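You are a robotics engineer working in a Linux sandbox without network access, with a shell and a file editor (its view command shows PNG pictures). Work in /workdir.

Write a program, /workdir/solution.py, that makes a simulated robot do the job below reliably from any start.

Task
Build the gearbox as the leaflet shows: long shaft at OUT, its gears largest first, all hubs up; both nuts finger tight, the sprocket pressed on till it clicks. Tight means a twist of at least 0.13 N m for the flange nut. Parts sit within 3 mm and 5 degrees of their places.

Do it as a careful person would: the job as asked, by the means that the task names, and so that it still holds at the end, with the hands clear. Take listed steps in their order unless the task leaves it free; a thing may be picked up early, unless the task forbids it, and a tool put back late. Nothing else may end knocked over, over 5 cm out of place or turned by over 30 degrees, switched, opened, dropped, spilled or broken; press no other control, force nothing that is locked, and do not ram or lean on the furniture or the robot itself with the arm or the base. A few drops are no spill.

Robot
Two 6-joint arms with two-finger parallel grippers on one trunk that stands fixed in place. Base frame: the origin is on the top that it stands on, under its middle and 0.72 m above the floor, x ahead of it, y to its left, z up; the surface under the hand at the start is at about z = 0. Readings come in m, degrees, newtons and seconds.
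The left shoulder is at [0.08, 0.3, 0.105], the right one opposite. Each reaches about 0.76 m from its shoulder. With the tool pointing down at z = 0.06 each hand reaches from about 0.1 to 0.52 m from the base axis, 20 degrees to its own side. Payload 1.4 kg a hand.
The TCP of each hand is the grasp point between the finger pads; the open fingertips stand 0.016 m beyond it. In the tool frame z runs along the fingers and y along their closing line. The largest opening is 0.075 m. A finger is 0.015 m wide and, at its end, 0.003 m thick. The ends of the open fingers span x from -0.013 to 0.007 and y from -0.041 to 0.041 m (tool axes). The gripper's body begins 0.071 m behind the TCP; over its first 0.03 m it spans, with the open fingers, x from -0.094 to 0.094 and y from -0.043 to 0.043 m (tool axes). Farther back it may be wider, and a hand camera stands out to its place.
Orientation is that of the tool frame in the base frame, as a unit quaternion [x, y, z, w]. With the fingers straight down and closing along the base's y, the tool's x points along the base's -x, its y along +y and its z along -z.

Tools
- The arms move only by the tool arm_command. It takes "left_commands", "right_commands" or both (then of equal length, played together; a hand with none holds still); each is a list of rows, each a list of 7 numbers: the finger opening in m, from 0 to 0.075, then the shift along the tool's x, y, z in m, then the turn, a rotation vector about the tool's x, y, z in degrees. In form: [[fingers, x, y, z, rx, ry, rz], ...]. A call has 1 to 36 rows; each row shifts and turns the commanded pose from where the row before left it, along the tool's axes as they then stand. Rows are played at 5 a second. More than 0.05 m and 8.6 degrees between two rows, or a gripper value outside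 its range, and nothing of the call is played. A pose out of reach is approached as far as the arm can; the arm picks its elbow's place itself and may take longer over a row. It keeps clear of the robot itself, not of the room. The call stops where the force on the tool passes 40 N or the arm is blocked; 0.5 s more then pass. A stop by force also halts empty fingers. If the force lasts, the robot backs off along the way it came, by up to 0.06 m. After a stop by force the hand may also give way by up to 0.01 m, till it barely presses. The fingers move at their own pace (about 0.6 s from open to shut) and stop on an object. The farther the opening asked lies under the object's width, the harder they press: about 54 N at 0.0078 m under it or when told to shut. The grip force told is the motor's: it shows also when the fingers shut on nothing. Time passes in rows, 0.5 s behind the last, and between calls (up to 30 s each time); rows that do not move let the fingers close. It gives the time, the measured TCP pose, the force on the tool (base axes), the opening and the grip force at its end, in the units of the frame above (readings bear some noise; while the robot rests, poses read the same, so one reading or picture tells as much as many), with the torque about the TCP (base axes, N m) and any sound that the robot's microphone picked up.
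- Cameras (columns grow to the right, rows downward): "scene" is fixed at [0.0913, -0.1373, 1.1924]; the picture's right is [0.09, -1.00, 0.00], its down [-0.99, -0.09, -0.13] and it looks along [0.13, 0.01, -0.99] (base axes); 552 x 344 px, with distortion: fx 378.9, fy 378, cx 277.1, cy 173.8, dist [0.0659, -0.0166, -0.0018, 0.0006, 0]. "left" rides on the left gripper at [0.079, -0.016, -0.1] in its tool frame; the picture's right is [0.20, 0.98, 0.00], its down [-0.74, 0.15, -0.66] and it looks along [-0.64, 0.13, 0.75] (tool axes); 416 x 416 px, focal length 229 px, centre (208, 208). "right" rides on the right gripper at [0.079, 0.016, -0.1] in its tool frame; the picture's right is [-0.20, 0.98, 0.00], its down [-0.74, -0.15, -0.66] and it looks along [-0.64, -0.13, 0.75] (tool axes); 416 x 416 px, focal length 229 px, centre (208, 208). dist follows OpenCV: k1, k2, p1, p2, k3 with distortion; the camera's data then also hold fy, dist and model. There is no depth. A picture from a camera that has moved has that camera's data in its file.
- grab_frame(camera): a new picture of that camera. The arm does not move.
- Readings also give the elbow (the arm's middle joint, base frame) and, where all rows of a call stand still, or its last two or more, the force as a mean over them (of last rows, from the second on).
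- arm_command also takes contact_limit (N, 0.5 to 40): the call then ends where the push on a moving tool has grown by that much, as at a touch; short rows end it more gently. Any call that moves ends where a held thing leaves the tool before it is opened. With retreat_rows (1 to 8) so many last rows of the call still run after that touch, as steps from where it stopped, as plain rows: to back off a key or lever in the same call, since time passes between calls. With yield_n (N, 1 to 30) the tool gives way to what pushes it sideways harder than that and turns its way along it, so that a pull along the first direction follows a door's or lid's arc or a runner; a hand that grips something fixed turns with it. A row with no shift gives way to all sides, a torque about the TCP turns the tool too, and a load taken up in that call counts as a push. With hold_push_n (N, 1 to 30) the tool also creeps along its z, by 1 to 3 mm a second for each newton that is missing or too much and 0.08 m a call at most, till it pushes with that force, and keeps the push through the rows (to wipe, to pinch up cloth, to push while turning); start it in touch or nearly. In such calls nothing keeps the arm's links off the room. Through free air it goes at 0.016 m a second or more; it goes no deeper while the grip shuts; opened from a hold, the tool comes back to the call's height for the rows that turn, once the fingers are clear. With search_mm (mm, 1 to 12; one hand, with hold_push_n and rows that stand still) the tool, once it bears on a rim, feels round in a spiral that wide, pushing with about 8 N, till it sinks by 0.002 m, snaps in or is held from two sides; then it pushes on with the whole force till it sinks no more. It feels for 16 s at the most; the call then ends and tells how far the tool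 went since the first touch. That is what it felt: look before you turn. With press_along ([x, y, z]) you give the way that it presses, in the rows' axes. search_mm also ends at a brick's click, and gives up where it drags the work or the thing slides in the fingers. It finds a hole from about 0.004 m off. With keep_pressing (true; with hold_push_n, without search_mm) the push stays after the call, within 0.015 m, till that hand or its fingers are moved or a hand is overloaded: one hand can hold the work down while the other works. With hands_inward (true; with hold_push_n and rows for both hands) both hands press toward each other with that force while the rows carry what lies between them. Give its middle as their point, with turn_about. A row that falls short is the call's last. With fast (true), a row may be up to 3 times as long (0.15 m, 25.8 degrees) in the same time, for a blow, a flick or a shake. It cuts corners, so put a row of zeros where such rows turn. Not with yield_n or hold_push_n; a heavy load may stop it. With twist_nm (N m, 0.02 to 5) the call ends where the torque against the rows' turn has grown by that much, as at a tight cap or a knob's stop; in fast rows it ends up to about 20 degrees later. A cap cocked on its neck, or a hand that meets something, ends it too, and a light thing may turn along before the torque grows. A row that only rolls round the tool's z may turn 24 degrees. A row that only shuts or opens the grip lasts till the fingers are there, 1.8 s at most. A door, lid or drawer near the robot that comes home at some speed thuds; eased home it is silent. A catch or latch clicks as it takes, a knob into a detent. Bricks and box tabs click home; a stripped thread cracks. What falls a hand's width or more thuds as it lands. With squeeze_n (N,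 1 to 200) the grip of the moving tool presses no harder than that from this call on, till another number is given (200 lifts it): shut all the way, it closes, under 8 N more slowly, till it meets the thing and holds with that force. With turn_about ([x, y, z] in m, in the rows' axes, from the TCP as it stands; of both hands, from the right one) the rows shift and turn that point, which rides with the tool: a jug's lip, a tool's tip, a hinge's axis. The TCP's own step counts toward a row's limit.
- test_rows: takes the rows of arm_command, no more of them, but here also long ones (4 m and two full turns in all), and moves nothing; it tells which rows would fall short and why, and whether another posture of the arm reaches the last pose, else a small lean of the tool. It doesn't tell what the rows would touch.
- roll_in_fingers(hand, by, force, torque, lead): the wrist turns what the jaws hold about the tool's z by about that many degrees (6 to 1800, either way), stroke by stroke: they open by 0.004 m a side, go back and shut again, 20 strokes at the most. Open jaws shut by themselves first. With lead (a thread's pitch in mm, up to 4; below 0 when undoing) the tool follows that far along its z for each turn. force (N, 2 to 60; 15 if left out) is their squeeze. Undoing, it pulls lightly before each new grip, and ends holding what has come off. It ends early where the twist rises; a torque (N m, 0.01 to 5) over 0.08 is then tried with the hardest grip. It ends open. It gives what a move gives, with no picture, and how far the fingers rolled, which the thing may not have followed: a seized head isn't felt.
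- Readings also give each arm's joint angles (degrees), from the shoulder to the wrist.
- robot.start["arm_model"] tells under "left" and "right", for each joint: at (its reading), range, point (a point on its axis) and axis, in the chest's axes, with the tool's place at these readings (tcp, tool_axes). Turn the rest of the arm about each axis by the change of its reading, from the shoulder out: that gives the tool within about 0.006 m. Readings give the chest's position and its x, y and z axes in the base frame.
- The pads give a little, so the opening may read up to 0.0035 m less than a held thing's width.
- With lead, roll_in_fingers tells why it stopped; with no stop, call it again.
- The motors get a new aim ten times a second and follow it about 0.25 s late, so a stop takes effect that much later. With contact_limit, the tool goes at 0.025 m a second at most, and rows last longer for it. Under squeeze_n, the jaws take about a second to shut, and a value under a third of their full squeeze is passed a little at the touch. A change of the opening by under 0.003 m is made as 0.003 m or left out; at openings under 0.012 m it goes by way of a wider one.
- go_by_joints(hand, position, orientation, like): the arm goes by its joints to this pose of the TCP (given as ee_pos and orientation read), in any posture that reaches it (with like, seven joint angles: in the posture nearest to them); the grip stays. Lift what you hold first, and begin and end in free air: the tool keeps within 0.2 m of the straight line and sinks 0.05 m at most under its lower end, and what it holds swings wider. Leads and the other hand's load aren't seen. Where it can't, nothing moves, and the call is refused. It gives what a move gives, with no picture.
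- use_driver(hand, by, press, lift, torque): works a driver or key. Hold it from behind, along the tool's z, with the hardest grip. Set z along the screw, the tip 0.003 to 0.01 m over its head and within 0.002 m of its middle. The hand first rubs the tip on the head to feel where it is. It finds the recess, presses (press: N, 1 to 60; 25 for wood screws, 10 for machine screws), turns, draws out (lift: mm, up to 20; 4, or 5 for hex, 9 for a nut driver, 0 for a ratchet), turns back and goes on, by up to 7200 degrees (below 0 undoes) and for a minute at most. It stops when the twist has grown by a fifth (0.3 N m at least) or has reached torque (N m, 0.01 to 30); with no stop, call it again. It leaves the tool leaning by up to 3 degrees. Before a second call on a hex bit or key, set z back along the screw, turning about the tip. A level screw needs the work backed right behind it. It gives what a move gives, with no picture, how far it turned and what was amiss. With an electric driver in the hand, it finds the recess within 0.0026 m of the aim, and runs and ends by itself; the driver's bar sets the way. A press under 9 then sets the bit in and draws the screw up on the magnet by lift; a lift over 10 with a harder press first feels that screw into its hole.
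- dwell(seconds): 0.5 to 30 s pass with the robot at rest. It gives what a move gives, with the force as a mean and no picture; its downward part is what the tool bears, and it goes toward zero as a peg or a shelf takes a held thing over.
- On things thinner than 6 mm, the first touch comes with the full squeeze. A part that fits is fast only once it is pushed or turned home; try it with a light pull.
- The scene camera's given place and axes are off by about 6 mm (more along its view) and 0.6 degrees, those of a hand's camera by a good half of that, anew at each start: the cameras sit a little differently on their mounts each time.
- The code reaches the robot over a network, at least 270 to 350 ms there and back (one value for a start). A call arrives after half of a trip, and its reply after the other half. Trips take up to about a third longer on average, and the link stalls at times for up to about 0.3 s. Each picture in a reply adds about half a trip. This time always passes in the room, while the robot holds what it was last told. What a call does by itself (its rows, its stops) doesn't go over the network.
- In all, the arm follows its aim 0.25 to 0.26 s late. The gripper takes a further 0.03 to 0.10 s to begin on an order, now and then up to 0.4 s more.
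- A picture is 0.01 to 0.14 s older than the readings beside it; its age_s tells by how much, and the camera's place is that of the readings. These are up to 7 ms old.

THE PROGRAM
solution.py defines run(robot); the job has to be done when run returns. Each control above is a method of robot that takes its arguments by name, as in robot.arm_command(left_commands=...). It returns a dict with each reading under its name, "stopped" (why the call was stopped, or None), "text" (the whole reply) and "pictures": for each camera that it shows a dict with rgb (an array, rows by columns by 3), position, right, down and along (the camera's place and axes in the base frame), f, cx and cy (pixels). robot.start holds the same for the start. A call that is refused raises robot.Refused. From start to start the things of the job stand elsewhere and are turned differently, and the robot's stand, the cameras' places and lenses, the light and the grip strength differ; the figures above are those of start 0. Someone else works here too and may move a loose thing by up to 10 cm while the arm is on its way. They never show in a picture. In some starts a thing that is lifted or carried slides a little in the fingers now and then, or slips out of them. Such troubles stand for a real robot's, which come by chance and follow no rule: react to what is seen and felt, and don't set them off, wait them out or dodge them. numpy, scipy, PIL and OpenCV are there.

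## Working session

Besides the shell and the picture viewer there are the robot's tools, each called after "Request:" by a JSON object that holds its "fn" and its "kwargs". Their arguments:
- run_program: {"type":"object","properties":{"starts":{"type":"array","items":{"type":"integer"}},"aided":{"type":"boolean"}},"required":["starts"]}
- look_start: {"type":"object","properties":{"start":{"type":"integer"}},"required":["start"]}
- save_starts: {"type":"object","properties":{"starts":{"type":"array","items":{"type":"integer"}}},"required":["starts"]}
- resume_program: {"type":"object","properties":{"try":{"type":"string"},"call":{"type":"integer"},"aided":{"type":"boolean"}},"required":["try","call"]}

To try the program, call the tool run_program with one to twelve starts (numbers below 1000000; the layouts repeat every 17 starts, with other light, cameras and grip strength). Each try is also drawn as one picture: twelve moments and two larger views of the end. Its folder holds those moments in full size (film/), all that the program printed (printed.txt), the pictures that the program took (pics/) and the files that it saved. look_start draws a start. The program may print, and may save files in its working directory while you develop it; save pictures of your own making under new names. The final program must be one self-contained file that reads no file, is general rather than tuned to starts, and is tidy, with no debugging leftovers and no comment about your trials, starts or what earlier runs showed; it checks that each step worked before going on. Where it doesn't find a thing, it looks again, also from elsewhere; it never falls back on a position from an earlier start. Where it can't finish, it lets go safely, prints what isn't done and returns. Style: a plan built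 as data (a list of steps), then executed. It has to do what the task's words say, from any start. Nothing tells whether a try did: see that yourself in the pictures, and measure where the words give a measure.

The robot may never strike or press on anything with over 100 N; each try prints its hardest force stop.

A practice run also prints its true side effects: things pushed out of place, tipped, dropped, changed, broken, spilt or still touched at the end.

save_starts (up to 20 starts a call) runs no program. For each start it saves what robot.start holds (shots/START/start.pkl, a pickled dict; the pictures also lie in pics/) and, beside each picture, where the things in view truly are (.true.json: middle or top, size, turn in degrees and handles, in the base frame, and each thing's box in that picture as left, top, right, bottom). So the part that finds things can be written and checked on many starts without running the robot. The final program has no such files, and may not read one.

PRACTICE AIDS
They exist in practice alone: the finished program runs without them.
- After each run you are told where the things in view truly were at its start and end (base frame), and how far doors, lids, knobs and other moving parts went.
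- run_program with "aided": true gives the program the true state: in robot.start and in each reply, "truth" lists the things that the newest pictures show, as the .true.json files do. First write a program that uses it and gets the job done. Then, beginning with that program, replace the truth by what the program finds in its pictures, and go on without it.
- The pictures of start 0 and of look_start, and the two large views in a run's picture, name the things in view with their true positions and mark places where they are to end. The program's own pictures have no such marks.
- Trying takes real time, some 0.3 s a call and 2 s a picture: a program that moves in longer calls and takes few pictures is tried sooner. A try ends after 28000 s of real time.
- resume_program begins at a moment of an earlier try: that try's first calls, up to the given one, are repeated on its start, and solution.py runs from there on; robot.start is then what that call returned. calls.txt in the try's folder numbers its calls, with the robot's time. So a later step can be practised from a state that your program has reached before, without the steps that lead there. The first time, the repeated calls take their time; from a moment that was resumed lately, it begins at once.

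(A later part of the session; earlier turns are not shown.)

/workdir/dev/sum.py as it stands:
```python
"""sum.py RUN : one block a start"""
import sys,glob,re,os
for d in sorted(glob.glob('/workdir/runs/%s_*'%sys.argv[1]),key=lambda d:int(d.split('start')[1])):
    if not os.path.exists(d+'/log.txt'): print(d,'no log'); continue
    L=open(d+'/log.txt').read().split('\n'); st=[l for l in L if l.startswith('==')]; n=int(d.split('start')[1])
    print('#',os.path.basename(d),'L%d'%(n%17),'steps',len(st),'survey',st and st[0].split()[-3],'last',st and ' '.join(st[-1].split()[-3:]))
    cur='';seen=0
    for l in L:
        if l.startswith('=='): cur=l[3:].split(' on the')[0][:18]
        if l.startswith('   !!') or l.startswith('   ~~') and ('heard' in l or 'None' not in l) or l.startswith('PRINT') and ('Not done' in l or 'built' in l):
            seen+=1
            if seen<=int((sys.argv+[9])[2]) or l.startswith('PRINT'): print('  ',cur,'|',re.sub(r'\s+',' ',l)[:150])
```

Request:
{"fn": "run_program", "kwargs": {"starts": [133,134,135,136,137,138,139,140,141,142,143,144], "aided": true}}

```text
start 133: the program ran to its end; ended at 1343 s after 601 calls; force stops 0; side effects: none; picture: runs/043_start133/film.png
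truly, at the start (base frame, m): ball bearing middle [0.498, 0.456, 0.006], turned 122.0 degrees; short input shaft middle [0.564, 0.197, 0.059], turned -135.0 degrees; ball bearing middle [0.647, 0.392, 0.006], turned -17.0 degrees; long output shaft middle [0.525, 0.157, 0.07], turned -135.0 degrees; small red-hubbed gear middle [0.361, 0.279, 0.01], turned 77.0 degrees; large red-hubbed gear middle [-0.087, 0.081, 0.01], turned -71.0 degrees; small yellow-hubbed gear middle [0.532, 0.37, 0.01], turned 152.0 degrees; large yellow-hubbed gear middle [0.1, 0.126, 0.01], turned -53.0 degrees; large blue-hubbed gear middle [0.421, 0.362, 0.01], turned 38.0 degrees; small blue-hubbed gear middle [0.163, -0.141, 0.01], turned 148.0 degrees; large green-hubbed gear middle [0.458, 0.249, 0.01], turned 97.0 degrees; small green-hubbed gear middle [0.162, 0.002, 0.01], turned -56.0 degrees; bearing bridge middle [0.229, 0.352, 0.006], turned -16.0 degrees; flange nut middle [0.117, 0.044, 0.006], turned -80.0 degrees; flange nut middle [0.208, 0.143, 0.006], turned -159.0 degrees; drive sprocket middle [0.327, -0.053, 0.008], turned -83.0 degrees
truly, at the end (base frame, m): short input shaft middle [0.34, 0.134, 0.067], turned -124.0 degrees; ball bearing middle [0.34, 0.134, 0.022], turned -49.0 degrees; long output shaft middle [0.304, 0.099, 0.078], turned -143.0 degrees; small red-hubbed gear middle [0.34, 0.134, 0.041], turned 71.0 degrees; large red-hubbed gear middle [0.304, 0.099, 0.041], turned -4.0 degrees; small yellow-hubbed gear middle [0.34, 0.134, 0.06], turned 136.0 degrees; large yellow-hubbed gear middle [0.304, 0.099, 0.06], turned -53.0 degrees; large blue-hubbed gear middle [0.34, 0.134, 0.079], turned 16.0 degrees; small blue-hubbed gear middle [0.304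, 0.099, 0.079], turned 146.0 degrees; large green-hubbed gear middle [0.34, 0.134, 0.098], turned 84.0 degrees; small green-hubbed gear middle [0.304, 0.099, 0.098], turned 26.0 degrees; bearing bridge middle [0.322, 0.116, 0.115], turned 45.0 degrees; flange nut middle [0.26, 0.054, 0.127], turned -96.0 degrees; flange nut middle [0.384, 0.179, 0.127], turned -124.0 degrees; drive sprocket middle [0.304, 0.099, 0.131], turned -94.0 degrees; leaflet middle [0.517, -0.102, 0.133], turned -136.0 degrees
large red gear on the OUT side: no free way for the left arm
The gearbox is built.

start 134: the program ran to its end; ended at 1465 s after 619 calls; force stops 0; side effects: none; picture: runs/043_start134/film.png
truly, at the start (base frame, m): ball bearing middle [0.488, 0.204, 0.006], turned -127.0 degrees; short input shaft middle [0.46, 0.338, 0.059], turned -90.0 degrees; ball bearing middle [0.344, 0.561, 0.006], turned 28.0 degrees; long output shaft middle [0.46, 0.282, 0.07], turned -90.0 degrees; small red-hubbed gear middle [0.269, 0.253, 0.01], turned -87.0 degrees; large red-hubbed gear middle [0.157, -0.23, 0.01], turned 169.0 degrees; small yellow-hubbed gear middle [0.452, 0.482, 0.01], turned 114.0 degrees; large yellow-hubbed gear middle [0.186, -0.096, 0.01], turned 122.0 degrees; large blue-hubbed gear middle [0.198, 0.452, 0.01], turned 113.0 degrees; small blue-hubbed gear middle [0.311, -0.053, 0.01], turned 136.0 degrees; large green-hubbed gear middle [0.351, 0.35, 0.01], turned -123.0 degrees; small green-hubbed gear middle [0.492, -0.001, 0.01], turned 51.0 degrees; bearing bridge middle [0.156, 0.115, 0.006], turned 50.0 degrees; flange nut middle [0.415, -0.233, 0.006], turned 79.0 degrees; flange nut middle [0.46, 0.084, 0.006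], turned 66.0 degrees; drive sprocket middle [0.392, -0.304, 0.008], turned -14.0 degrees
truly, at the end (base frame, m): ball bearing middle [0.345, 0.135, 0.022], turned -43.0 degrees; short input shaft middle [0.345, 0.135, 0.067], turned -165.0 degrees; long output shaft middle [0.345, 0.085, 0.078], turned -119.0 degrees; large red-hubbed gear middle [0.346, 0.085, 0.041], turned -6.0 degrees; large yellow-hubbed gear middle [0.345, 0.085, 0.06], turned -163.0 degrees; large blue-hubbed gear middle [0.345, 0.135, 0.079], turned 107.0 degrees; small blue-hubbed gear middle [0.345, 0.085, 0.079], turned 150.0 degrees; large green-hubbed gear middle [0.345, 0.136, 0.098], turned -168.0 degrees; small green-hubbed gear middle [0.345, 0.085, 0.098], turned 63.0 degrees; bearing bridge middle [0.345, 0.11, 0.115], turned 90.0 degrees; flange nut middle [0.345, 0.022, 0.127], turned -149.0 degrees; flange nut middle [0.345, 0.198, 0.127], turned 116.0 degrees; drive sprocket middle [0.345, 0.085, 0.131], turned 82.0 degrees; clogged filter element middle [0.315, -0.855, 0.038], turned -90.0 degrees; clean filter element middle [0.23, -0.955, 0.038], turned -90.0 degrees
The gearbox is built.

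start 135: the program ran to its end; ended at 1475 s after 598 calls; force stops 0; side effects: none; picture: runs/043_start135/film.png
truly, at the start (base frame, m): ball bearing middle [0.411, 0.228, 0.006], turned -13.0 degrees; short input shaft middle [0.51, -0.012, 0.059], turned -90.0 degrees; ball bearing middle [0.578, 0.009, 0.006], turned 139.0 degrees; long output shaft middle [0.51, -0.068, 0.07], turned -90.0 degrees; small red-hubbed gear middle [0.421, 0.033, 0.01], turned -73.0 degrees; large red-hubbed gear middle [0.235, -0.623, 0.01], turned 137.0 degrees; small yellow-hubbed gear middle [0.341, 0.09, 0.01], turned -66.0 degrees; large yellow-hubbed gear middle [0.253, -0.421, 0.01], turned -121.0 degrees; large blue-hubbed gear middle [0.227, 0.034, 0.01], turned -59.0 degrees; small blue-hubbed gear middle [0.472, -0.602, 0.01], turned 58.0 degrees; large green-hubbed gear middle [0.425, -0.054, 0.01], turned 32.0 degrees; small green-hubbed gear middle [0.352, -0.429, 0.01], turned -15.0 degrees; bearing bridge middle [0.19, -0.162, 0.006], turned 165.0 degrees; flange nut middle [0.45, -0.402, 0.006], turned 35.0 degrees; flange nut middle [0.301, -0.506, 0.006], turned -103.0 degrees; drive sprocket middle [0.527, -0.247, 0.008], turned 63.0 degrees
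truly, at the end (base frame, m): ball bearing middle [0.395, -0.215, 0.022], turned 172.0 degrees; short input shaft middle [0.395, -0.215, 0.067], turned -78.0 degrees; long output shaft middle [0.395, -0.265, 0.078], turned -98.0 degrees; large red-hubbed gear middle [0.396, -0.265, 0.041], turned -157.0 degrees; large yellow-hubbed gear middle [0.395, -0.265, 0.06], turned -85.0 degrees; large blue-hubbed gear middle [0.395, -0.215, 0.079], turned -75.0 degrees; small blue-hubbed gear middle [0.395, -0.265, 0.079], turned 123.0 degrees; large green-hubbed gear middle [0.395, -0.215, 0.098], turned 16.0 degrees; bearing bridge middle [0.395, -0.24, 0.115], turned 90.0 degrees; flange nut middle [0.395, -0.152, 0.127], turned 42.0 degrees; flange nut middle [0.395, -0.328, 0.127], turned -107.0 degrees; drive sprocket middle [0.395, -0.265, 0.131], turned 112.0 degrees; label feeder middle [0.346, 0.69, 0.038], turned -90.0 degrees
The gearbox is built.

start 136: the program ran to its end; ended at 1405 s after 651 calls; force stops 0; side effects: none; picture: runs/043_start136/film.png
truly, at the start (base frame, m): ball bearing middle [0.138, -0.089, 0.006], turned 146.0 degrees; short input shaft middle [0.51, -0.012, 0.059], turned -90.0 degrees; ball bearing middle [0.554, 0.088, 0.006], turned -179.0 degrees; long output shaft middle [0.51, -0.068, 0.07], turned -90.0 degrees; small red-hubbed gear middle [0.29, -0.09, 0.01], turned 106.0 degrees; large red-hubbed gear middle [0.261, -0.633, 0.01], turned -132.0 degrees; small yellow-hubbed gear middle [0.412, 0.07, 0.01], turned -113.0 degrees; large yellow-hubbed gear middle [0.263, -0.487, 0.01], turned -93.0 degrees; large blue-hubbed gear middle [0.262, 0.068, 0.01], turned -47.0 degrees; small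 blue-hubbed gear middle [0.391, -0.546, 0.01], turned 4.0 degrees; large green-hubbed gear middle [0.368, -0.06, 0.01], turned 171.0 degrees; bearing bridge middle [0.203, -0.227, 0.006], turned -177.0 degrees; flange nut middle [0.435, -0.643, 0.006], turned -104.0 degrees; flange nut middle [0.507, -0.222, 0.006], turned 146.0 degrees; drive sprocket middle [0.524, -0.556, 0.008], turned -89.0 degrees; leaflet middle [0.658, -0.233, 0.133], turned -97.0 degrees
truly, at the end (base frame, m): ball bearing middle [0.395, -0.265, 0.022], turned 111.0 degrees; short input shaft middle [0.395, -0.215, 0.067], turned -75.0 degrees; ball bearing middle [0.395, -0.215, 0.022], turned 54.0 degrees; long output shaft middle [0.395, -0.265, 0.078], turned -93.0 degrees; small red-hubbed gear middle [0.395, -0.215, 0.041], turned 99.0 degrees; large red-hubbed gear middle [0.395, -0.265, 0.041], turned -59.0 degrees; small yellow-hubbed gear middle [0.395, -0.215, 0.06], turned -162.0 degrees; large yellow-hubbed gear middle [0.395, -0.265, 0.06], turned -34.0 degrees; large blue-hubbed gear middle [0.395, -0.215, 0.079], turned -77.0 degrees; small blue-hubbed gear middle [0.395, -0.265, 0.079], turned 65.0 degrees; large green-hubbed gear middle [0.395, -0.215, 0.098], turned 135.0 degrees; small green-hubbed gear middle [0.396, -0.265, 0.098], turned 16.0 degrees; bearing bridge middle [0.395, -0.24, 0.115], turned -90.0 degrees; flange nut middle [0.395, -0.328, 0.127], turned -111.0 degrees; flange nut middle [0.395, -0.152, 0.127], turned -140.0 degrees; drive sprocket middle [0.395, -0.265, 0.131], turned -55.0 degrees
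small yellow gear on the IN side: the small yellow gear is not where it was
large green gear on the IN side: the right arm was stopped: stopped in row 4 (right hand): the held thing left the tool; the commanded pose is now the
The gearbox is built.

start 137: the program ran to its end; ended at 1498 s after 656 calls; force stops 0; side effects: none; picture: runs/043_start137/film.png
truly, at the start (base frame, m): ball bearing middle [0.493, 0.189, 0.006], turned -162.0 degrees; short input shaft middle [0.51, -0.012, 0.059], turned -90.0 degrees; ball bearing middle [0.519, -0.181, 0.006], turned 48.0 degrees; long output shaft middle [0.51, -0.068, 0.07], turned -90.0 degrees; small red-hubbed gear middle [0.175, -0.01, 0.01], turned 73.0 degrees; large red-hubbed gear middle [0.341, -0.628, 0.01], turned -23.0 degrees; small yellow-hubbed gear middle [0.393, 0.052, 0.01], turned -96.0 degrees; large yellow-hubbed gear middle [0.257, -0.534, 0.01], turned 89.0 degrees; large blue-hubbed gear middle [0.309, 0.111, 0.01], turned 17.0 degrees; small blue-hubbed gear middle [0.357, -0.54, 0.01], turned 82.0 degrees; large green-hubbed gear middle [0.311, -0.088, 0.01], turned -148.0 degrees; small green-hubbed gear middle [0.424, -0.461, 0.01], turned -119.0 degrees; bearing bridge middle [0.279, -0.306, 0.006], turned 102.0 degrees; flange nut middle [0.482, -0.261, 0.006], turned 174.0 degrees; flange nut middle [0.407, -0.38, 0.006], turned -158.0 degrees; drive sprocket middle [0.492, -0.382, 0.008], turned -9.0 degrees
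truly, at the end (base frame, m): ball bearing middle [0.395, -0.215, 0.022], turned 58.0 degrees; short input shaft middle [0.395, -0.215, 0.067], turned -73.0 degrees; long output shaft middle [0.396, -0.265, 0.078], turned -94.0 degrees; small red-hubbed gear middle [0.395, -0.215, 0.041], turned 50.0 degrees; large red-hubbed gear middle [0.395, -0.265, 0.041], turned 36.0 degrees; small yellow-hubbed gear middle [0.395, -0.215, 0.06], turned -92.0 degrees; large yellow-hubbed gear middle [0.396, -0.265, 0.06], turned 143.0 degrees; large blue-hubbed gear middle [0.395, -0.215, 0.079], turned -48.0 degrees; small blue-hubbed gear middle [0.396, -0.265, 0.079], turned 150.0 degrees; large green-hubbed gear middle [0.395, -0.215, 0.098], turned -177.0 degrees; bearing bridge middle [0.395, -0.24, 0.115], turned -90.0 degrees; flange nut middle [0.395, -0.328, 0.127], turned 72.0 degrees; flange nut middle [0.395, -0.152, 0.127], turned -17.0 degrees; drive sprocket middle [0.396, -0.265, 0.131], turned -14.0 degrees
truly, parts that move: white mailer right inner wall turns from 90 (shut) to 0 (open) degrees: 0 at the start, 0 to 0 on the way, 0 at the end; white mailer right front ear turns from 90 (shut) to 0 (open) degrees: -0 at the start, -0 to -0 on the way, -0 at the end; white mailer right back ear turns from 90 (shut) to 0 (open) degrees: 0 at the start, 0 to 0 on the way, 0 at the end
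small yellow gear on the IN side: the small yellow gear is not where it was
The gearbox is built.

start 138: the program ran to its end; ended at 1462 s after 639 calls; force stops 0; side effects: none; picture: runs/043_start138/film.png
truly, at the start (base frame, m): ball bearing middle [0.653, 0.41, 0.006], turned 166.0 degrees; short input shaft middle [0.51, 0.388, 0.059], turned -90.0 degrees; ball bearing middle [0.393, 0.5, 0.006], turned -102.0 degrees; long output shaft middle [0.51, 0.332, 0.07], turned -90.0 degrees; small red-hubbed gear middle [0.302, 0.339, 0.01], turned 25.0 degrees; large red-hubbed gear middle [0.23, -0.228, 0.01], turned -56.0 degrees; small yellow-hubbed gear middle [0.295, 0.419, 0.01], turned -38.0 degrees; large yellow-hubbed gear middle [0.255, 0.039, 0.01], turned 88.0 degrees; large blue-hubbed gear middle [0.15, 0.364, 0.01], turned 85.0 degrees; small blue-hubbed gear middle [0.341, -0.287, 0.01], turned 119.0 degrees; large green-hubbed gear middle [0.401, 0.366, 0.01], turned 5.0 degrees; small green-hubbed gear middle [0.481, 0.002, 0.01], turned 148.0 degrees; bearing bridge middle [0.182, 0.148, 0.006], turned 164.0 degrees; flange nut middle [0.494, -0.127, 0.006], turned -40.0 degrees; flange nut middle [0.536, 0.272, 0.006], turned -172.0 degrees; drive sprocket middle [0.378, -0.154, 0.008], turned -127.0 degrees
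truly, at the end (base frame, m): ball bearing middle [0.395, 0.185, 0.022], turned 158.0 degrees; short input shaft middle [0.395, 0.185, 0.067], turned 129.0 degrees; long output shaft middle [0.395, 0.135, 0.078], turned -96.0 degrees; small red-hubbed gear middle [0.396, 0.185, 0.041], turned 6.0 degrees; large red-hubbed gear middle [0.396, 0.135, 0.041], turned 32.0 degrees; small yellow-hubbed gear middle [0.395, 0.185, 0.06], turned -31.0 degrees; large yellow-hubbed gear middle [0.396, 0.135, 0.06], turned 149.0 degrees; large blue-hubbed gear middle [0.396, 0.185, 0.079], turned 3.0 degrees; small blue-hubbed gear middle [0.395, 0.135, 0.079], turned -172.0 degrees; large green-hubbed gear middle [0.395, 0.185, 0.098], turned -23.0 degrees; small green-hubbed gear middle [0.395, 0.135, 0.098], turned 134.0 degrees; bearing bridge middle [0.395, 0.16, 0.115], turned 90.0 degrees; flange nut middle [0.395, 0.072, 0.127], turned -17.0 degrees; flange nut middle [0.395, 0.248, 0.127], turned -170.0 degrees; drive sprocket middle [0.395, 0.135, 0.131], turned -94.0 degrees; clogged filter element middle [0.365, -0.805, 0.038], turned -90.0 degrees
The gearbox is built.

start 139: the program ran to its end; ended at 1474 s after 644 calls; force stops 0; side effects: none; picture: runs/043_start139/film.png
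truly, at the start (base frame, m): short input shaft middle [0.46, 0.338, 0.059], turned -90.0 degrees; ball bearing middle [0.466, 0.414, 0.006], turned 169.0 degrees; long output shaft middle [0.46, 0.282, 0.07], turned -90.0 degrees; small red-hubbed gear middle [0.203, 0.158, 0.01], turned -15.0 degrees; large red-hubbed gear middle [0.025, -0.108, 0.01], turned -39.0 degrees; small yellow-hubbed gear middle [0.357, 0.436, 0.01], turned -135.0 degrees; large yellow-hubbed gear middle [0.203, -0.054, 0.01], turned 179.0 degrees; large blue-hubbed gear middle [0.241, 0.377, 0.01], turned -30.0 degrees; small blue-hubbed gear middle [0.323, -0.161, 0.01], turned 129.0 degrees; large green-hubbed gear middle [0.371, 0.28, 0.01], turned -44.0 degrees; small green-hubbed gear middle [0.349, -0.058, 0.01], turned -20.0 degrees; bearing bridge middle [0.128, 0.102, 0.006], turned 95.0 degrees; flange nut middle [0.18, -0.206, 0.006], turned -113.0 degrees; flange nut middle [0.246, 0.106, 0.006], turned -172.0 degrees; drive sprocket middle [0.58, -0.16, 0.008], turned -99.0 degrees; leaflet middle [0.624, 0.159, 0.133], turned -87.0 degrees
truly, at the end (base frame, m): short input shaft middle [0.345, 0.135, 0.067], turned -171.0 degrees; ball bearing middle [0.345, 0.135, 0.022], turned 100.0 degrees; long output shaft middle [0.345, 0.085, 0.078], turned -123.0 degrees; small red-hubbed gear middle [0.345, 0.135, 0.041], turned 66.0 degrees; large red-hubbed gear middle [0.345, 0.085, 0.041], turned 153.0 degrees; large yellow-hubbed gear middle [0.345, 0.085, 0.06], turned -145.0 degrees; large blue-hubbed gear middle [0.345, 0.135, 0.079], turned -32.0 degrees; small blue-hubbed gear middle [0.345, 0.086, 0.079], turned 151.0 degrees; large green-hubbed gear middle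 [0.345, 0.135, 0.098], turned -67.0 degrees; small green-hubbed gear middle [0.346, 0.085, 0.098], turned 16.0 degrees; bearing bridge middle [0.345, 0.11, 0.115], turned 90.0 degrees; flange nut middle [0.345, 0.022, 0.127], turned -89.0 degrees; flange nut middle [0.345, 0.198, 0.127], turned 180.0 degrees; drive sprocket middle [0.345, 0.085, 0.131], turned -34.0 degrees; clogged filter element middle [0.315, -0.855, 0.038], turned -90.0 degrees; clean filter element middle [0.23, -0.955, 0.038], turned -90.0 degrees
small yellow gear on the IN side: the small yellow gear is not where it was
small green gear on the OUT side: the left arm was stopped: stopped in row 4 (left hand): the held thing left the tool; the commanded pose is now the 
The gearbox is built.

start 140: the program ran to its end; ended at 1276 s after 593 calls; force stops 0; side effects: none; picture: runs/043_start140/film.png
truly, at the start (base frame, m): ball bearing middle [0.505, 0.505, 0.006], turned 150.0 degrees; short input shaft middle [0.51, 0.388, 0.059], turned -90.0 degrees; ball bearing middle [0.138, 0.432, 0.006], turned 80.0 degrees; long output shaft middle [0.51, 0.332, 0.07], turned -90.0 degrees; small red-hubbed gear middle [0.196, 0.237, 0.01], turned 171.0 degrees; large red-hubbed gear middle [0.234, -0.263, 0.01], turned 132.0 degrees; small yellow-hubbed gear middle [0.406, 0.48, 0.01], turned 117.0 degrees; large yellow-hubbed gear middle [0.117, 0.028, 0.01], turned -80.0 degrees; large blue-hubbed gear middle [0.292, 0.507, 0.01], turned -24.0 degrees; small blue-hubbed gear middle [0.321, -0.139, 0.01], turned 85.0 degrees; large green-hubbed gear middle [0.348, 0.362, 0.01], turned 94.0 degrees; small green-hubbed gear middle [0.415, 0.005, 0.01], turned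 106.0 degrees; bearing bridge middle [0.191, 0.15, 0.006], turned -165.0 degrees; flange nut middle [0.516, 0.011, 0.006], turned -96.0 degrees; flange nut middle [0.428, -0.051, 0.006], turned -21.0 degrees; drive sprocket middle [0.476, -0.216, 0.008], turned 133.0 degrees
truly, at the end (base frame, m): ball bearing middle [0.395, 0.185, 0.022], turned -158.0 degrees; short input shaft middle [0.395, 0.185, 0.067], turned -37.0 degrees; long output shaft middle [0.396, 0.135, 0.078], turned -98.0 degrees; small red-hubbed gear middle [0.396, 0.185, 0.041], turned 152.0 degrees; large red-hubbed gear middle [0.396, 0.135, 0.041], turned -145.0 degrees; small yellow-hubbed gear middle [0.395, 0.185, 0.06], turned 74.0 degrees; large yellow-hubbed gear middle [0.395, 0.135, 0.06], turned -13.0 degrees; large blue-hubbed gear middle [0.395, 0.185, 0.079], turned -75.0 degrees; small blue-hubbed gear middle [0.396, 0.135, 0.079], turned 101.0 degrees; large green-hubbed gear middle [0.395, 0.185, 0.098], turned 54.0 degrees; small green-hubbed gear middle [0.395, 0.135, 0.098], turned 128.0 degrees; bearing bridge middle [0.395, 0.159, 0.115], turned 90.0 degrees; flange nut middle [0.395, 0.072, 0.127], turned -140.0 degrees; flange nut middle [0.395, 0.248, 0.127], turned 9.0 degrees; drive sprocket middle [0.396, 0.135, 0.131], turned -147.0 degrees; clogged filter element middle [0.365, -0.805, 0.038], turned -90.0 degrees
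small yellow gear on the IN side: the left arm was stopped: stopped in row 6 (left hand): the held thing left the tool; the commanded pose is now the 
The gearbox is built.

start 141: the program ran to its end; ended at 1540 s after 663 calls; force stops 0; side effects: none; picture: runs/043_start141/film.png
truly, at the start (base frame, m): ball bearing middle [0.616, 0.422, 0.006], turned -32.0 degrees; short input shaft middle [0.51, 0.388, 0.059], turned -90.0 degrees; ball bearing middle [0.587, 0.546, 0.006], turned 58.0 degrees; long output shaft middle [0.51, 0.332, 0.07], turned -90.0 degrees; small red-hubbed gear middle [0.264, 0.363, 0.01], turned 123.0 degrees; large red-hubbed gear middle [0.203, -0.234, 0.01], turned -174.0 degrees; small yellow-hubbed gear middle [0.373, 0.446, 0.01], turned -33.0 degrees; large yellow-hubbed gear middle [0.148, -0.082, 0.01], turned 45.0 degrees; large blue-hubbed gear middle [0.242, 0.511, 0.01], turned 158.0 degrees; small blue-hubbed gear middle [0.41, -0.151, 0.01], turned -7.0 degrees; large green-hubbed gear middle [0.254, 0.23, 0.01], turned 64.0 degrees; small green-hubbed gear middle [0.505, -0.063, 0.01], turned -162.0 degrees; bearing bridge middle [0.337, 0.017, 0.006], turned 172.0 degrees; flange nut middle [0.2, 0.151, 0.006], turned -99.0 degrees; flange nut middle [0.426, -0.066, 0.006], turned -51.0 degrees; drive sprocket middle [0.465, -0.235, 0.008], turned -92.0 degrees
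truly, at the end (base frame, m): short input shaft middle [0.395, 0.185, 0.067], turned 125.0 degrees; ball bearing middle [0.395, 0.185, 0.022], turned -1.0 degrees; long output shaft middle [0.395, 0.135, 0.078], turned -98.0 degrees; small red-hubbed gear middle [0.395, 0.185, 0.041], turned 109.0 degrees; large red-hubbed gear middle [0.396, 0.135, 0.041], turned -92.0 degrees; large yellow-hubbed gear middle [0.395, 0.135, 0.06], turned 126.0 degrees; large blue-hubbed gear middle [0.395, 0.185, 0.079], turned 110.0 degrees; small blue-hubbed gear middle [0.396, 0.135, 0.079], turned 21.0 degrees; large green-hubbed gear middle [0.395, 0.185, 0.098], turned 67.0 degrees; small green-hubbed gear middle [0.395, 0.135, 0.098], turned -136.0 degrees; bearing bridge middle [0.395, 0.16, 0.115], turned 90.0 degrees; flange nut middle [0.395, 0.248, 0.127], turned -110.0 degrees; flange nut middle [0.395, 0.072, 0.127], turned -79.0 degrees; drive sprocket middle [0.395, 0.135, 0.131], turned -11.0 degrees; clogged filter element middle [0.365, -0.805, 0.038], turned -90.0 degrees; clean filter element middle [0.28, -0.905, 0.038], turned -90.0 degrees
The gearbox is built.

start 142: the program ran to its end; ended at 2280 s after 868 calls; force stops 0; side effects: none; picture: runs/043_start142/film.png
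truly, at the start (base frame, m): ball bearing middle [0.676, 0.404, 0.006], turned 92.0 degrees; short input shaft middle [0.51, 0.388, 0.059], turned -90.0 degrees; ball bearing middle [0.599, 0.61, 0.006], turned 85.0 degrees; long output shaft middle [0.51, 0.332, 0.07], turned -90.0 degrees; small red-hubbed gear middle [0.145, 0.248, 0.01], turned 4.0 degrees; large red-hubbed gear middle [0.226, -0.164, 0.01], turned -102.0 degrees; small yellow-hubbed gear middle [0.457, 0.438, 0.01], turned -91.0 degrees; large yellow-hubbed gear middle [0.157, -0.032, 0.01], turned 171.0 degrees; large blue-hubbed gear middle [0.284, 0.479, 0.01], turned 68.0 degrees; small blue-hubbed gear middle [0.337, -0.249, 0.01], turned 58.0 degrees; large green-hubbed gear middle [0.386, 0.331, 0.01], turned 52.0 degrees; small green-hubbed gear middle [0.368, -0.045, 0.01], turned -6.0 degrees; bearing bridge middle [0.239, 0.115, 0.006], turned -39.0 degrees; flange nut middle [0.505, 0.175, 0.006], turned 148.0 degrees; flange nut middle [0.338, -0.116, 0.006], turned 119.0 degrees; drive sprocket middle [0.493, 0.065, 0.008], turned 176.0 degrees
truly, at the end (base frame, m): ball bearing middle [0.395, 0.185, 0.022], turned 41.0 degrees; short input shaft middle [0.395, 0.185, 0.067], turned 127.0 degrees; long output shaft middle [0.395, 0.135, 0.078], turned -98.0 degrees; small red-hubbed gear middle [0.395, 0.185, 0.041], turned -15.0 degrees; large red-hubbed gear middle [0.396, 0.135, 0.041], turned -13.0 degrees; small yellow-hubbed gear middle [0.396, 0.185, 0.06], turned -113.0 degrees; large yellow-hubbed gear middle [0.395, 0.135, 0.06], turned -113.0 degrees; large blue-hubbed gear middle [0.395, 0.186, 0.079], turned 33.0 degrees; small blue-hubbed gear middle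 [0.395, 0.135, 0.079], turned 125.0 degrees; large green-hubbed gear middle [0.395, 0.185, 0.098], turned 26.0 degrees; small green-hubbed gear middle [0.396, 0.135, 0.098], turned 8.0 degrees; bearing bridge middle [0.395, 0.16, 0.115], turned -90.0 degrees; flange nut middle [0.395, 0.248, 0.127], turned -111.0 degrees; flange nut middle [0.395, 0.072, 0.127], turned 131.0 degrees; drive sprocket middle [0.395, 0.135, 0.131], turned 135.0 degrees; clogged filter element middle [0.365, -0.805, 0.038], turned -90.0 degrees
nut on the IN side: the left arm was stopped: stopped in row 7 (left hand): the held thing left the tool; the commanded pose is now the measured one
nut on the IN side: the nut is not where it was
nut on the IN side: the nut is not where it was
The gearbox is built.

start 143: the program ran to its end; ended at 1518 s after 656 calls; force stops 0; side effects: none; picture: runs/043_start143/film.png
truly, at the start (base frame, m): ball bearing middle [0.484, 0.18, 0.006], turned -108.0 degrees; short input shaft middle [0.51, -0.012, 0.059], turned -90.0 degrees; ball bearing middle [0.545, 0.081, 0.006], turned -72.0 degrees; long output shaft middle [0.51, -0.068, 0.07], turned -90.0 degrees; small red-hubbed gear middle [0.308, -0.086, 0.01], turned -6.0 degrees; large red-hubbed gear middle [0.144, -0.56, 0.01], turned -20.0 degrees; small yellow-hubbed gear middle [0.374, 0.067, 0.01], turned 153.0 degrees; large yellow-hubbed gear middle [0.194, -0.413, 0.01], turned 25.0 degrees; large blue-hubbed gear middle [0.148, -0.031, 0.01], turned -141.0 degrees; small blue-hubbed gear middle [0.34, -0.618, 0.01], turned -149.0 degrees; large green-hubbed gear middle [0.417, -0.066, 0.01], turned 162.0 degrees; small green-hubbed gear middle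 [0.496, -0.323, 0.01], turned -171.0 degrees; bearing bridge middle [0.165, -0.172, 0.006], turned -19.0 degrees; flange nut middle [0.156, -0.28, 0.006], turned -95.0 degrees; flange nut middle [0.289, -0.27, 0.006], turned 119.0 degrees; drive sprocket middle [0.498, -0.565, 0.008], turned 135.0 degrees
truly, at the end (base frame, m): ball bearing middle [0.395, -0.215, 0.022], turned 109.0 degrees; short input shaft middle [0.395, -0.215, 0.067], turned -74.0 degrees; long output shaft middle [0.395, -0.265, 0.078], turned -96.0 degrees; small red-hubbed gear middle [0.395, -0.215, 0.041], turned -2.0 degrees; large red-hubbed gear middle [0.395, -0.265, 0.041], turned 63.0 degrees; small yellow-hubbed gear middle [0.395, -0.215, 0.06], turned 158.0 degrees; large yellow-hubbed gear middle [0.395, -0.265, 0.06], turned 141.0 degrees; large blue-hubbed gear middle [0.395, -0.215, 0.079], turned -177.0 degrees; small blue-hubbed gear middle [0.395, -0.265, 0.079], turned -59.0 degrees; large green-hubbed gear middle [0.395, -0.215, 0.098], turned 148.0 degrees; bearing bridge middle [0.395, -0.24, 0.115], turned -90.0 degrees; flange nut middle [0.395, -0.152, 0.127], turned -78.0 degrees; flange nut middle [0.395, -0.328, 0.127], turned 68.0 degrees; drive sprocket middle [0.395, -0.265, 0.131], turned 172.0 degrees
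large yellow gear on the OUT side: the large yellow gear is not where it was
The gearbox is built.

start 144: the program ran to its end; ended at 1484 s after 639 calls; force stops 0; side effects: none; picture: runs/043_start144/film.png
truly, at the start (base frame, m): ball bearing middle [0.516, 0.235, 0.006], turned -165.0 degrees; short input shaft middle [0.51, 0.388, 0.059], turned -90.0 degrees; ball bearing middle [0.404, 0.345, 0.006], turned -112.0 degrees; long output shaft middle [0.51, 0.332, 0.07], turned -90.0 degrees; small red-hubbed gear middle [0.225, 0.36, 0.01], turned -116.0 degrees; large red-hubbed gear middle [0.284, -0.083, 0.01], turned -109.0 degrees; small yellow-hubbed gear middle [0.351, 0.458, 0.01], turned -151.0 degrees; large yellow-hubbed gear middle [0.118, 0.013, 0.01], turned 79.0 degrees; large blue-hubbed gear middle [0.232, 0.447, 0.01], turned 46.0 degrees; small blue-hubbed gear middle [0.39, -0.068, 0.01], turned -39.0 degrees; large green-hubbed gear middle [0.306, 0.308, 0.01], turned -87.0 degrees; small green-hubbed gear middle [0.379, 0.014, 0.01], turned 134.0 degrees; bearing bridge middle [0.25, 0.132, 0.006], turned 82.0 degrees; flange nut middle [0.512, 0.111, 0.006], turned -123.0 degrees; flange nut middle [0.559, 0.127, 0.006], turned 4.0 degrees; drive sprocket middle [0.555, -0.238, 0.008], turned 158.0 degrees
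truly, at the end (base frame, m): ball bearing middle [0.395, 0.185, 0.022], turned -134.0 degrees; short input shaft middle [0.395, 0.185, 0.067], turned 177.0 degrees; long output shaft middle [0.395, 0.135, 0.078], turned -96.0 degrees; small red-hubbed gear middle [0.395, 0.185, 0.041], turned -143.0 degrees; large red-hubbed gear middle [0.396, 0.135, 0.041], turned -38.0 degrees; large yellow-hubbed gear middle [0.396, 0.135, 0.06], turned 178.0 degrees; large blue-hubbed gear middle [0.395, 0.185, 0.079], turned 35.0 degrees; small blue-hubbed gear middle [0.395, 0.135, 0.079], turned -26.0 degrees; large green-hubbed gear middle [0.395, 0.185, 0.098], turned -126.0 degrees; small green-hubbed gear middle [0.395, 0.135, 0.098], turned -171.0 degrees; bearing bridge middle [0.395, 0.16, 0.115], turned 90.0 degrees; flange nut middle [0.395, 0.248, 0.127], turned -54.0 degrees; flange nut middle [0.395, 0.072, 0.127], turned -81.0 degrees; drive sprocket middle [0.395, 0.135, 0.131], turned -122.0 degrees; clogged filter element middle [0.365, -0.805, 0.038], turned -90.0 degrees; clean filter element middle [0.28, -0.905, 0.038], turned -90.0 degrees
large yellow gear on the OUT side: the large yellow gear is not where it was
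The gearbox is built.
```

```bash
cd /workdir; python dev/sum.py 043 | cut -c1-220 | head -80; grep -n -B8 -A8 "no free way" runs/043_start133/log.txt | cut -c1-200 | head -50
```

```text
# 043_start133 L14 steps 16 survey 121.0 last 1281.3 call 566
   sprocket |  ~~ 591 {'heard': 'snap'} None [292. 97.4 138.8] [-0.1 -0.2 26. ] [-0.1 0.8]
   sprocket | PRINT The gearbox is built.
# 043_start134 L15 steps 16 survey 147.3 last 1359.5 call 568
   sprocket |  ~~ 609 {'heard': 'snap'} None [332.3 82. 143.2] [-1.1 1.3 21.1] [0.2 0.4]
   sprocket | PRINT The gearbox is built.
# 043_start135 L16 steps 16 survey 244.5 last 1413.8 call 569
   sprocket |  ~~ 588 {'heard': 'snap'} None [ 402.1 -272. 143.5] [ 0.2 -0.4 22.1] [0. 0.2]
   sprocket | PRINT The gearbox is built.
# 043_start136 L0 steps 16 survey 119.8 last 1338.3 call 614
   large green gear |  ~~ 347 {'stopped in row 4 (right hand)': 'the held thing left the tool; the commanded pose is now the measured one'} stopped in row 4 (right hand): t
   sprocket |  ~~ 641 {'heard': 'snap'} None [ 392.3 -269.5 138.8] [-1.1 -0.2 22.8] [-0.1 1.4]
   sprocket | PRINT The gearbox is built.
# 043_start137 L1 steps 16 survey 248.1 last 1438.4 call 624
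   sprocket |  ~~ 646 {'heard': 'snap'} None [ 401.3 -247.9 141.3] [-0.7 -0.5 25.1] [-0.2 0.6]
   sprocket | PRINT The gearbox is built.
# 043_start138 L2 steps 16 survey 183.3 last 1378.3 call 601
   sprocket |  ~~ 628 {'heard': 'snap'} None [386.4 136.5 137.2] [-3.3 1.2 23.6] [0.5 1.3]
   sprocket | PRINT The gearbox is built.
# 043_start139 L3 steps 16 survey 160.1 last 1345.3 call 582
   small green gear |  ~~ 332 {'stopped in row 4 (left hand)': 'the held thing left the tool; the commanded pose is now the measured one'} stopped in row 4 (left hand): the
   sprocket |  ~~ 634 {'heard': 'snap'} None [333.7 74.4 138.2] [-0.9 0.6 26.8] [ 1.5 -0.1]
   sprocket | PRINT The gearbox is built.
# 043_start140 L4 steps 16 survey 96.3 last 1166.0 call 541
   small yellow gear |  ~~ 182 {'stopped in row 6 (left hand)': 'the held thing left the tool; the commanded pose is now the measured one'} stopped in row 6 (left hand): the
   sprocket |  ~~ 582 {'heard': 'snap'} None [406. 142. 139.] [ 0. -0.8 29.7] [0.9 0.2]
   sprocket | PRINT The gearbox is built.
# 043_start141 L5 steps 16 survey 249.3 last 1431.4 call 614
   sprocket |  ~~ 653 {'heard': 'snap'} None [398. 140.6 143. ] [-0.2 0. 27. ] [1.3 0.6]
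   sprocket | PRINT The gearbox is built.
# 043_start142 L6 steps 16 survey 243.9 last 2202.8 call 826
   nut |  ~~ 464 {'stopped in row 7 (left hand)': 'the held thing left the tool; the commanded pose is now the measured one'} stopped in row 7 (left hand): the
   nut |  !! 609 pick_fallen the nut is not where it was
   sprocket |  ~~ 857 {'heard': 'snap'} None [395.1 124.7 144.1] [-1.2 0.1 22.4] [-0. 0.6]
   sprocket | PRINT The gearbox is built.
# 043_start143 L7 steps 16 survey 208.1 last 1456.4 call 623
   sprocket |  ~~ 646 {'heard': 'snap'} None [ 404. -258.9 144. ] [ 0. 0.2 22.2] [-0.1 0.3]
   sprocket | PRINT The gearbox is built.
# 043_start144 L8 steps 16 survey 200.0 last 1375.8 call 589
   sprocket |  ~~ 629 {'heard': 'snap'} None [386.3 141.1 142.9] [-1.7 0.4 17.1] [0.4 0.4]
   sprocket | PRINT The gearbox is built.
83-  153 look l42 [True, True] small red gear [  0.1   1.8  37.4   0.5  25.8 146.4] at [330.7 131.9 146.3] true [340. 134.] z[146. 165.] tilt 1 yaw 68.0
84-  157 look l43 [True, True] small red gear [ -0.    0.7  37.4  -0.4  24.7 123.8] at [329.3 131.6 123.7] true [339. 134.] z[123. 143.] tilt 1 yaw 68.0
85-  161 look l44 [True, True] small red gear [  0.   -0.   37.4   0.3  24.9 126.2] at [330.  131.2 126.1] true [339. 134.] z[125. 146.] tilt 2 yaw 68.0
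86-  162 push aim 113.2 got [  0.1  -0.   37.4   1.   24.8 115.9] F [ 0.4 -0.2 -0.3]
87-  164 push aim 41.9 got [ 0.1 -0.5 37.4  0.9 24.6 47.5] F [0.2 0.2 0.7]
88-  168 look l45 [True] small red gear [ 0.4  0.  37.4  0.2 25.4 31.6] at [330.2 131.4  31.5] true [340. 134.] z[31. 50.] tilt 0 yaw 68.0
89-  168 lies_home True
90-== large red gear on the OUT side 388.6 call 168
91:PRINT large red gear on the OUT side: no free way for the left arm
92-  175 look l46 [True] large red gear [  -0.2   -0.1   46.  -262.  -315.4    0.1] at [-97.   83.6   0.2] true [-87.  81.] z[ 0. 19.] tilt 0 yaw -71.0
93-  177 look l47 [True] large red gear [  -0.3   -0.2   46.  -261.6 -316.4    0.1] at [-97.5  82.6   0.2] true [-87.  81.] z[ 0. 19.] tilt 0 yaw -71.0
94-  183 close_on left large red gear w 25.2 tilt 40 yaw -105 at [-98.3  82.8   0.2]
95-  186 look l48 [True, True] large red gear [ -0.5   0.5 111.9  -0.6 -25.6 171.5] at [293.1  96.7 171.4] true [301. 101.] z[171. 191.] tilt 0 yaw -6.0
96-  190 look l49 [True, None] large red gear [ -0.   -0.3 112.8   0.6 -22.8 145.8] at [295.9  97.8 145.8] true [303. 102.] z[146. 166.] tilt 1 yaw -5.0
97-  194 look l50 [True, None] large red gear [ -0.   -0.1 112.7   1.  -24.6 147.6] at [294.9  96.2 147.6] true [302. 100.] z[147. 167.] tilt 1 yaw -5.0
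98-  195 push aim 135.3 got [ -0.3  -0.2 112.7   2.9 -25.  139.3] F [ 0.7 -0.6 -1.2]
99-  197 push aim 30.9 got [ -0.1   0.  112.9   3.2 -24.8  35.5] F [ 0.8  0.5 -0.9]
```

```bash
cd /workdir; awk '/== nut on the IN/,/== nut on the OUT/' runs/043_start142/log.txt | grep -v " look " | grep -v stroke | cut -c1-210 | head -70
```

```text
== nut on the IN side 1001.3 call 455
  463 close_on left nut w 13.9 tilt 15 yaw 57 at [506.3 162.8  -0.1]
   ~~ 464 {'stopped in row 7 (left hand)': 'the held thing left the tool; the commanded pose is now the measured one'} stopped in row 7 (left hand): the held thing left the tool; the comman [503.8 162.7 182.5] 
PRINT nut on the IN side: the left arm was stopped: stopped in row 7 (left hand): the held thing left the tool; the commanded pose is now the measured one
  470 adopt nut True [561.9 139.6]
  470 inspect nut at [509.4 162.2 162.8] -> True fallen False lean 0 score 0.00 [0. 0. 6.] 
PRINT nut on the IN side: the nut is not where it was
  485 inspect nut at [564.4 142.   -0. ] -> False fallen False lean 125 score 0.43 [564.6 139.4   9.6] 
  497 pick_fallen left nut w 19.4 lean 108 alpha 124 at [560.8 139.   36.3] true [557. 155.] z[27. 39.] tilt 179 yaw -12.0
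  504 put_down [420. 320.  44.] yaw -60 pitch 60 tilt 64
  512 inspect nut at [421.3 319.8   0. ] -> False fallen False lean 96 score 0.19 [449.4 326.9  10. ] true [446. 339.] z[-3. 21.] tilt 108 yaw 66.0
  566 inspect nut at [394.6 149.7  -0.4] -> False fallen False lean 108 score 0.02 [348.6 193.1  39.5] true [446. 339.] z[-3. 21.] tilt 108 yaw 66.0
  573 inspect nut at [475.7 218.4  -0.4] -> False fallen False lean 0 score 0.00 [0. 0. 6.] true [446. 339.] z[-3. 21.] tilt 108 yaw 66.0
  575 adopt nut True [ 333.4 -130.1]
  581 inspect nut at [473.4  78.4  -0.4] -> False fallen False lean 0 score 0.00 [0. 0. 6.] true [446. 339.] z[-3. 21.] tilt 108 yaw 66.0
  594 pick_fallen left nut w 18.2 lean 110 alpha -116 at [449.  325.6  36.6] true [445. 336.] z[24. 49.] tilt 107 yaw 79.0
  600 put_down [420. 320.   0.] yaw 15 pitch -109 tilt 9
  607 inspect nut at [420.4 318.8   0. ] -> False fallen False lean 99 score 0.22 [423.4 318.9   9.8] true [419. 329.] z[-5. 24.] tilt 97 yaw 99.0
   !! 609 pick_fallen the nut is not where it was
PRINT nut on the IN side: the nut is not where it was
  620 inspect nut at [428.4 321.8  10.7] -> False fallen True lean 98 score 0.22 [422.6 319.8  10.3] true [419. 329.] z[-5. 24.] tilt 97 yaw 99.0
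  629 pick_fallen left nut w 18.2 lean 106 alpha -63 at [422.4 319.2  43.2] true [420. 329.] z[28. 56.] tilt 97 yaw 98.0
  636 put_down [420.  320.    0.6] yaw 105 pitch -20 tilt 44
  640 adopt nut True [416.9 321.7]
  640 inspect nut at [419.7 320.3   0. ] -> True fallen False lean 0 score 0.00 [0. 0. 6.] true [413. 332.] z[ 0. 12.] tilt 0 yaw -99.0
  651 close_on left nut w 13.9 tilt 15 yaw -9 at [416.1 321.4  -0.1]
  661 push aim 127.6 got [  0.   -1.   22.4   2.6  87.7 131.5] F [1.7 0.9 1.8]
  662 push aim 126.6 got [  0.4  -1.4 -36.8   1.7  86.7 130.7] F [-1.5 -0.7 -0.3]
   ~~ 722 {'stopped in row 10 (left hand)': 'the torque grew by the amount asked; the commanded pose is now the measured one'} stopped in row 10 (left hand): the torque grew by the amount asked; th [395.2 239.4
   ~~ 726 {'stopped in row 3 (left hand)': 'the torque grew by the amount asked; the commanded pose is now the measured one'} stopped in row 3 (left hand): the torque grew by the amount asked; the [396.8 237.8 
== nut on the OUT side 1948.1 call 729
```

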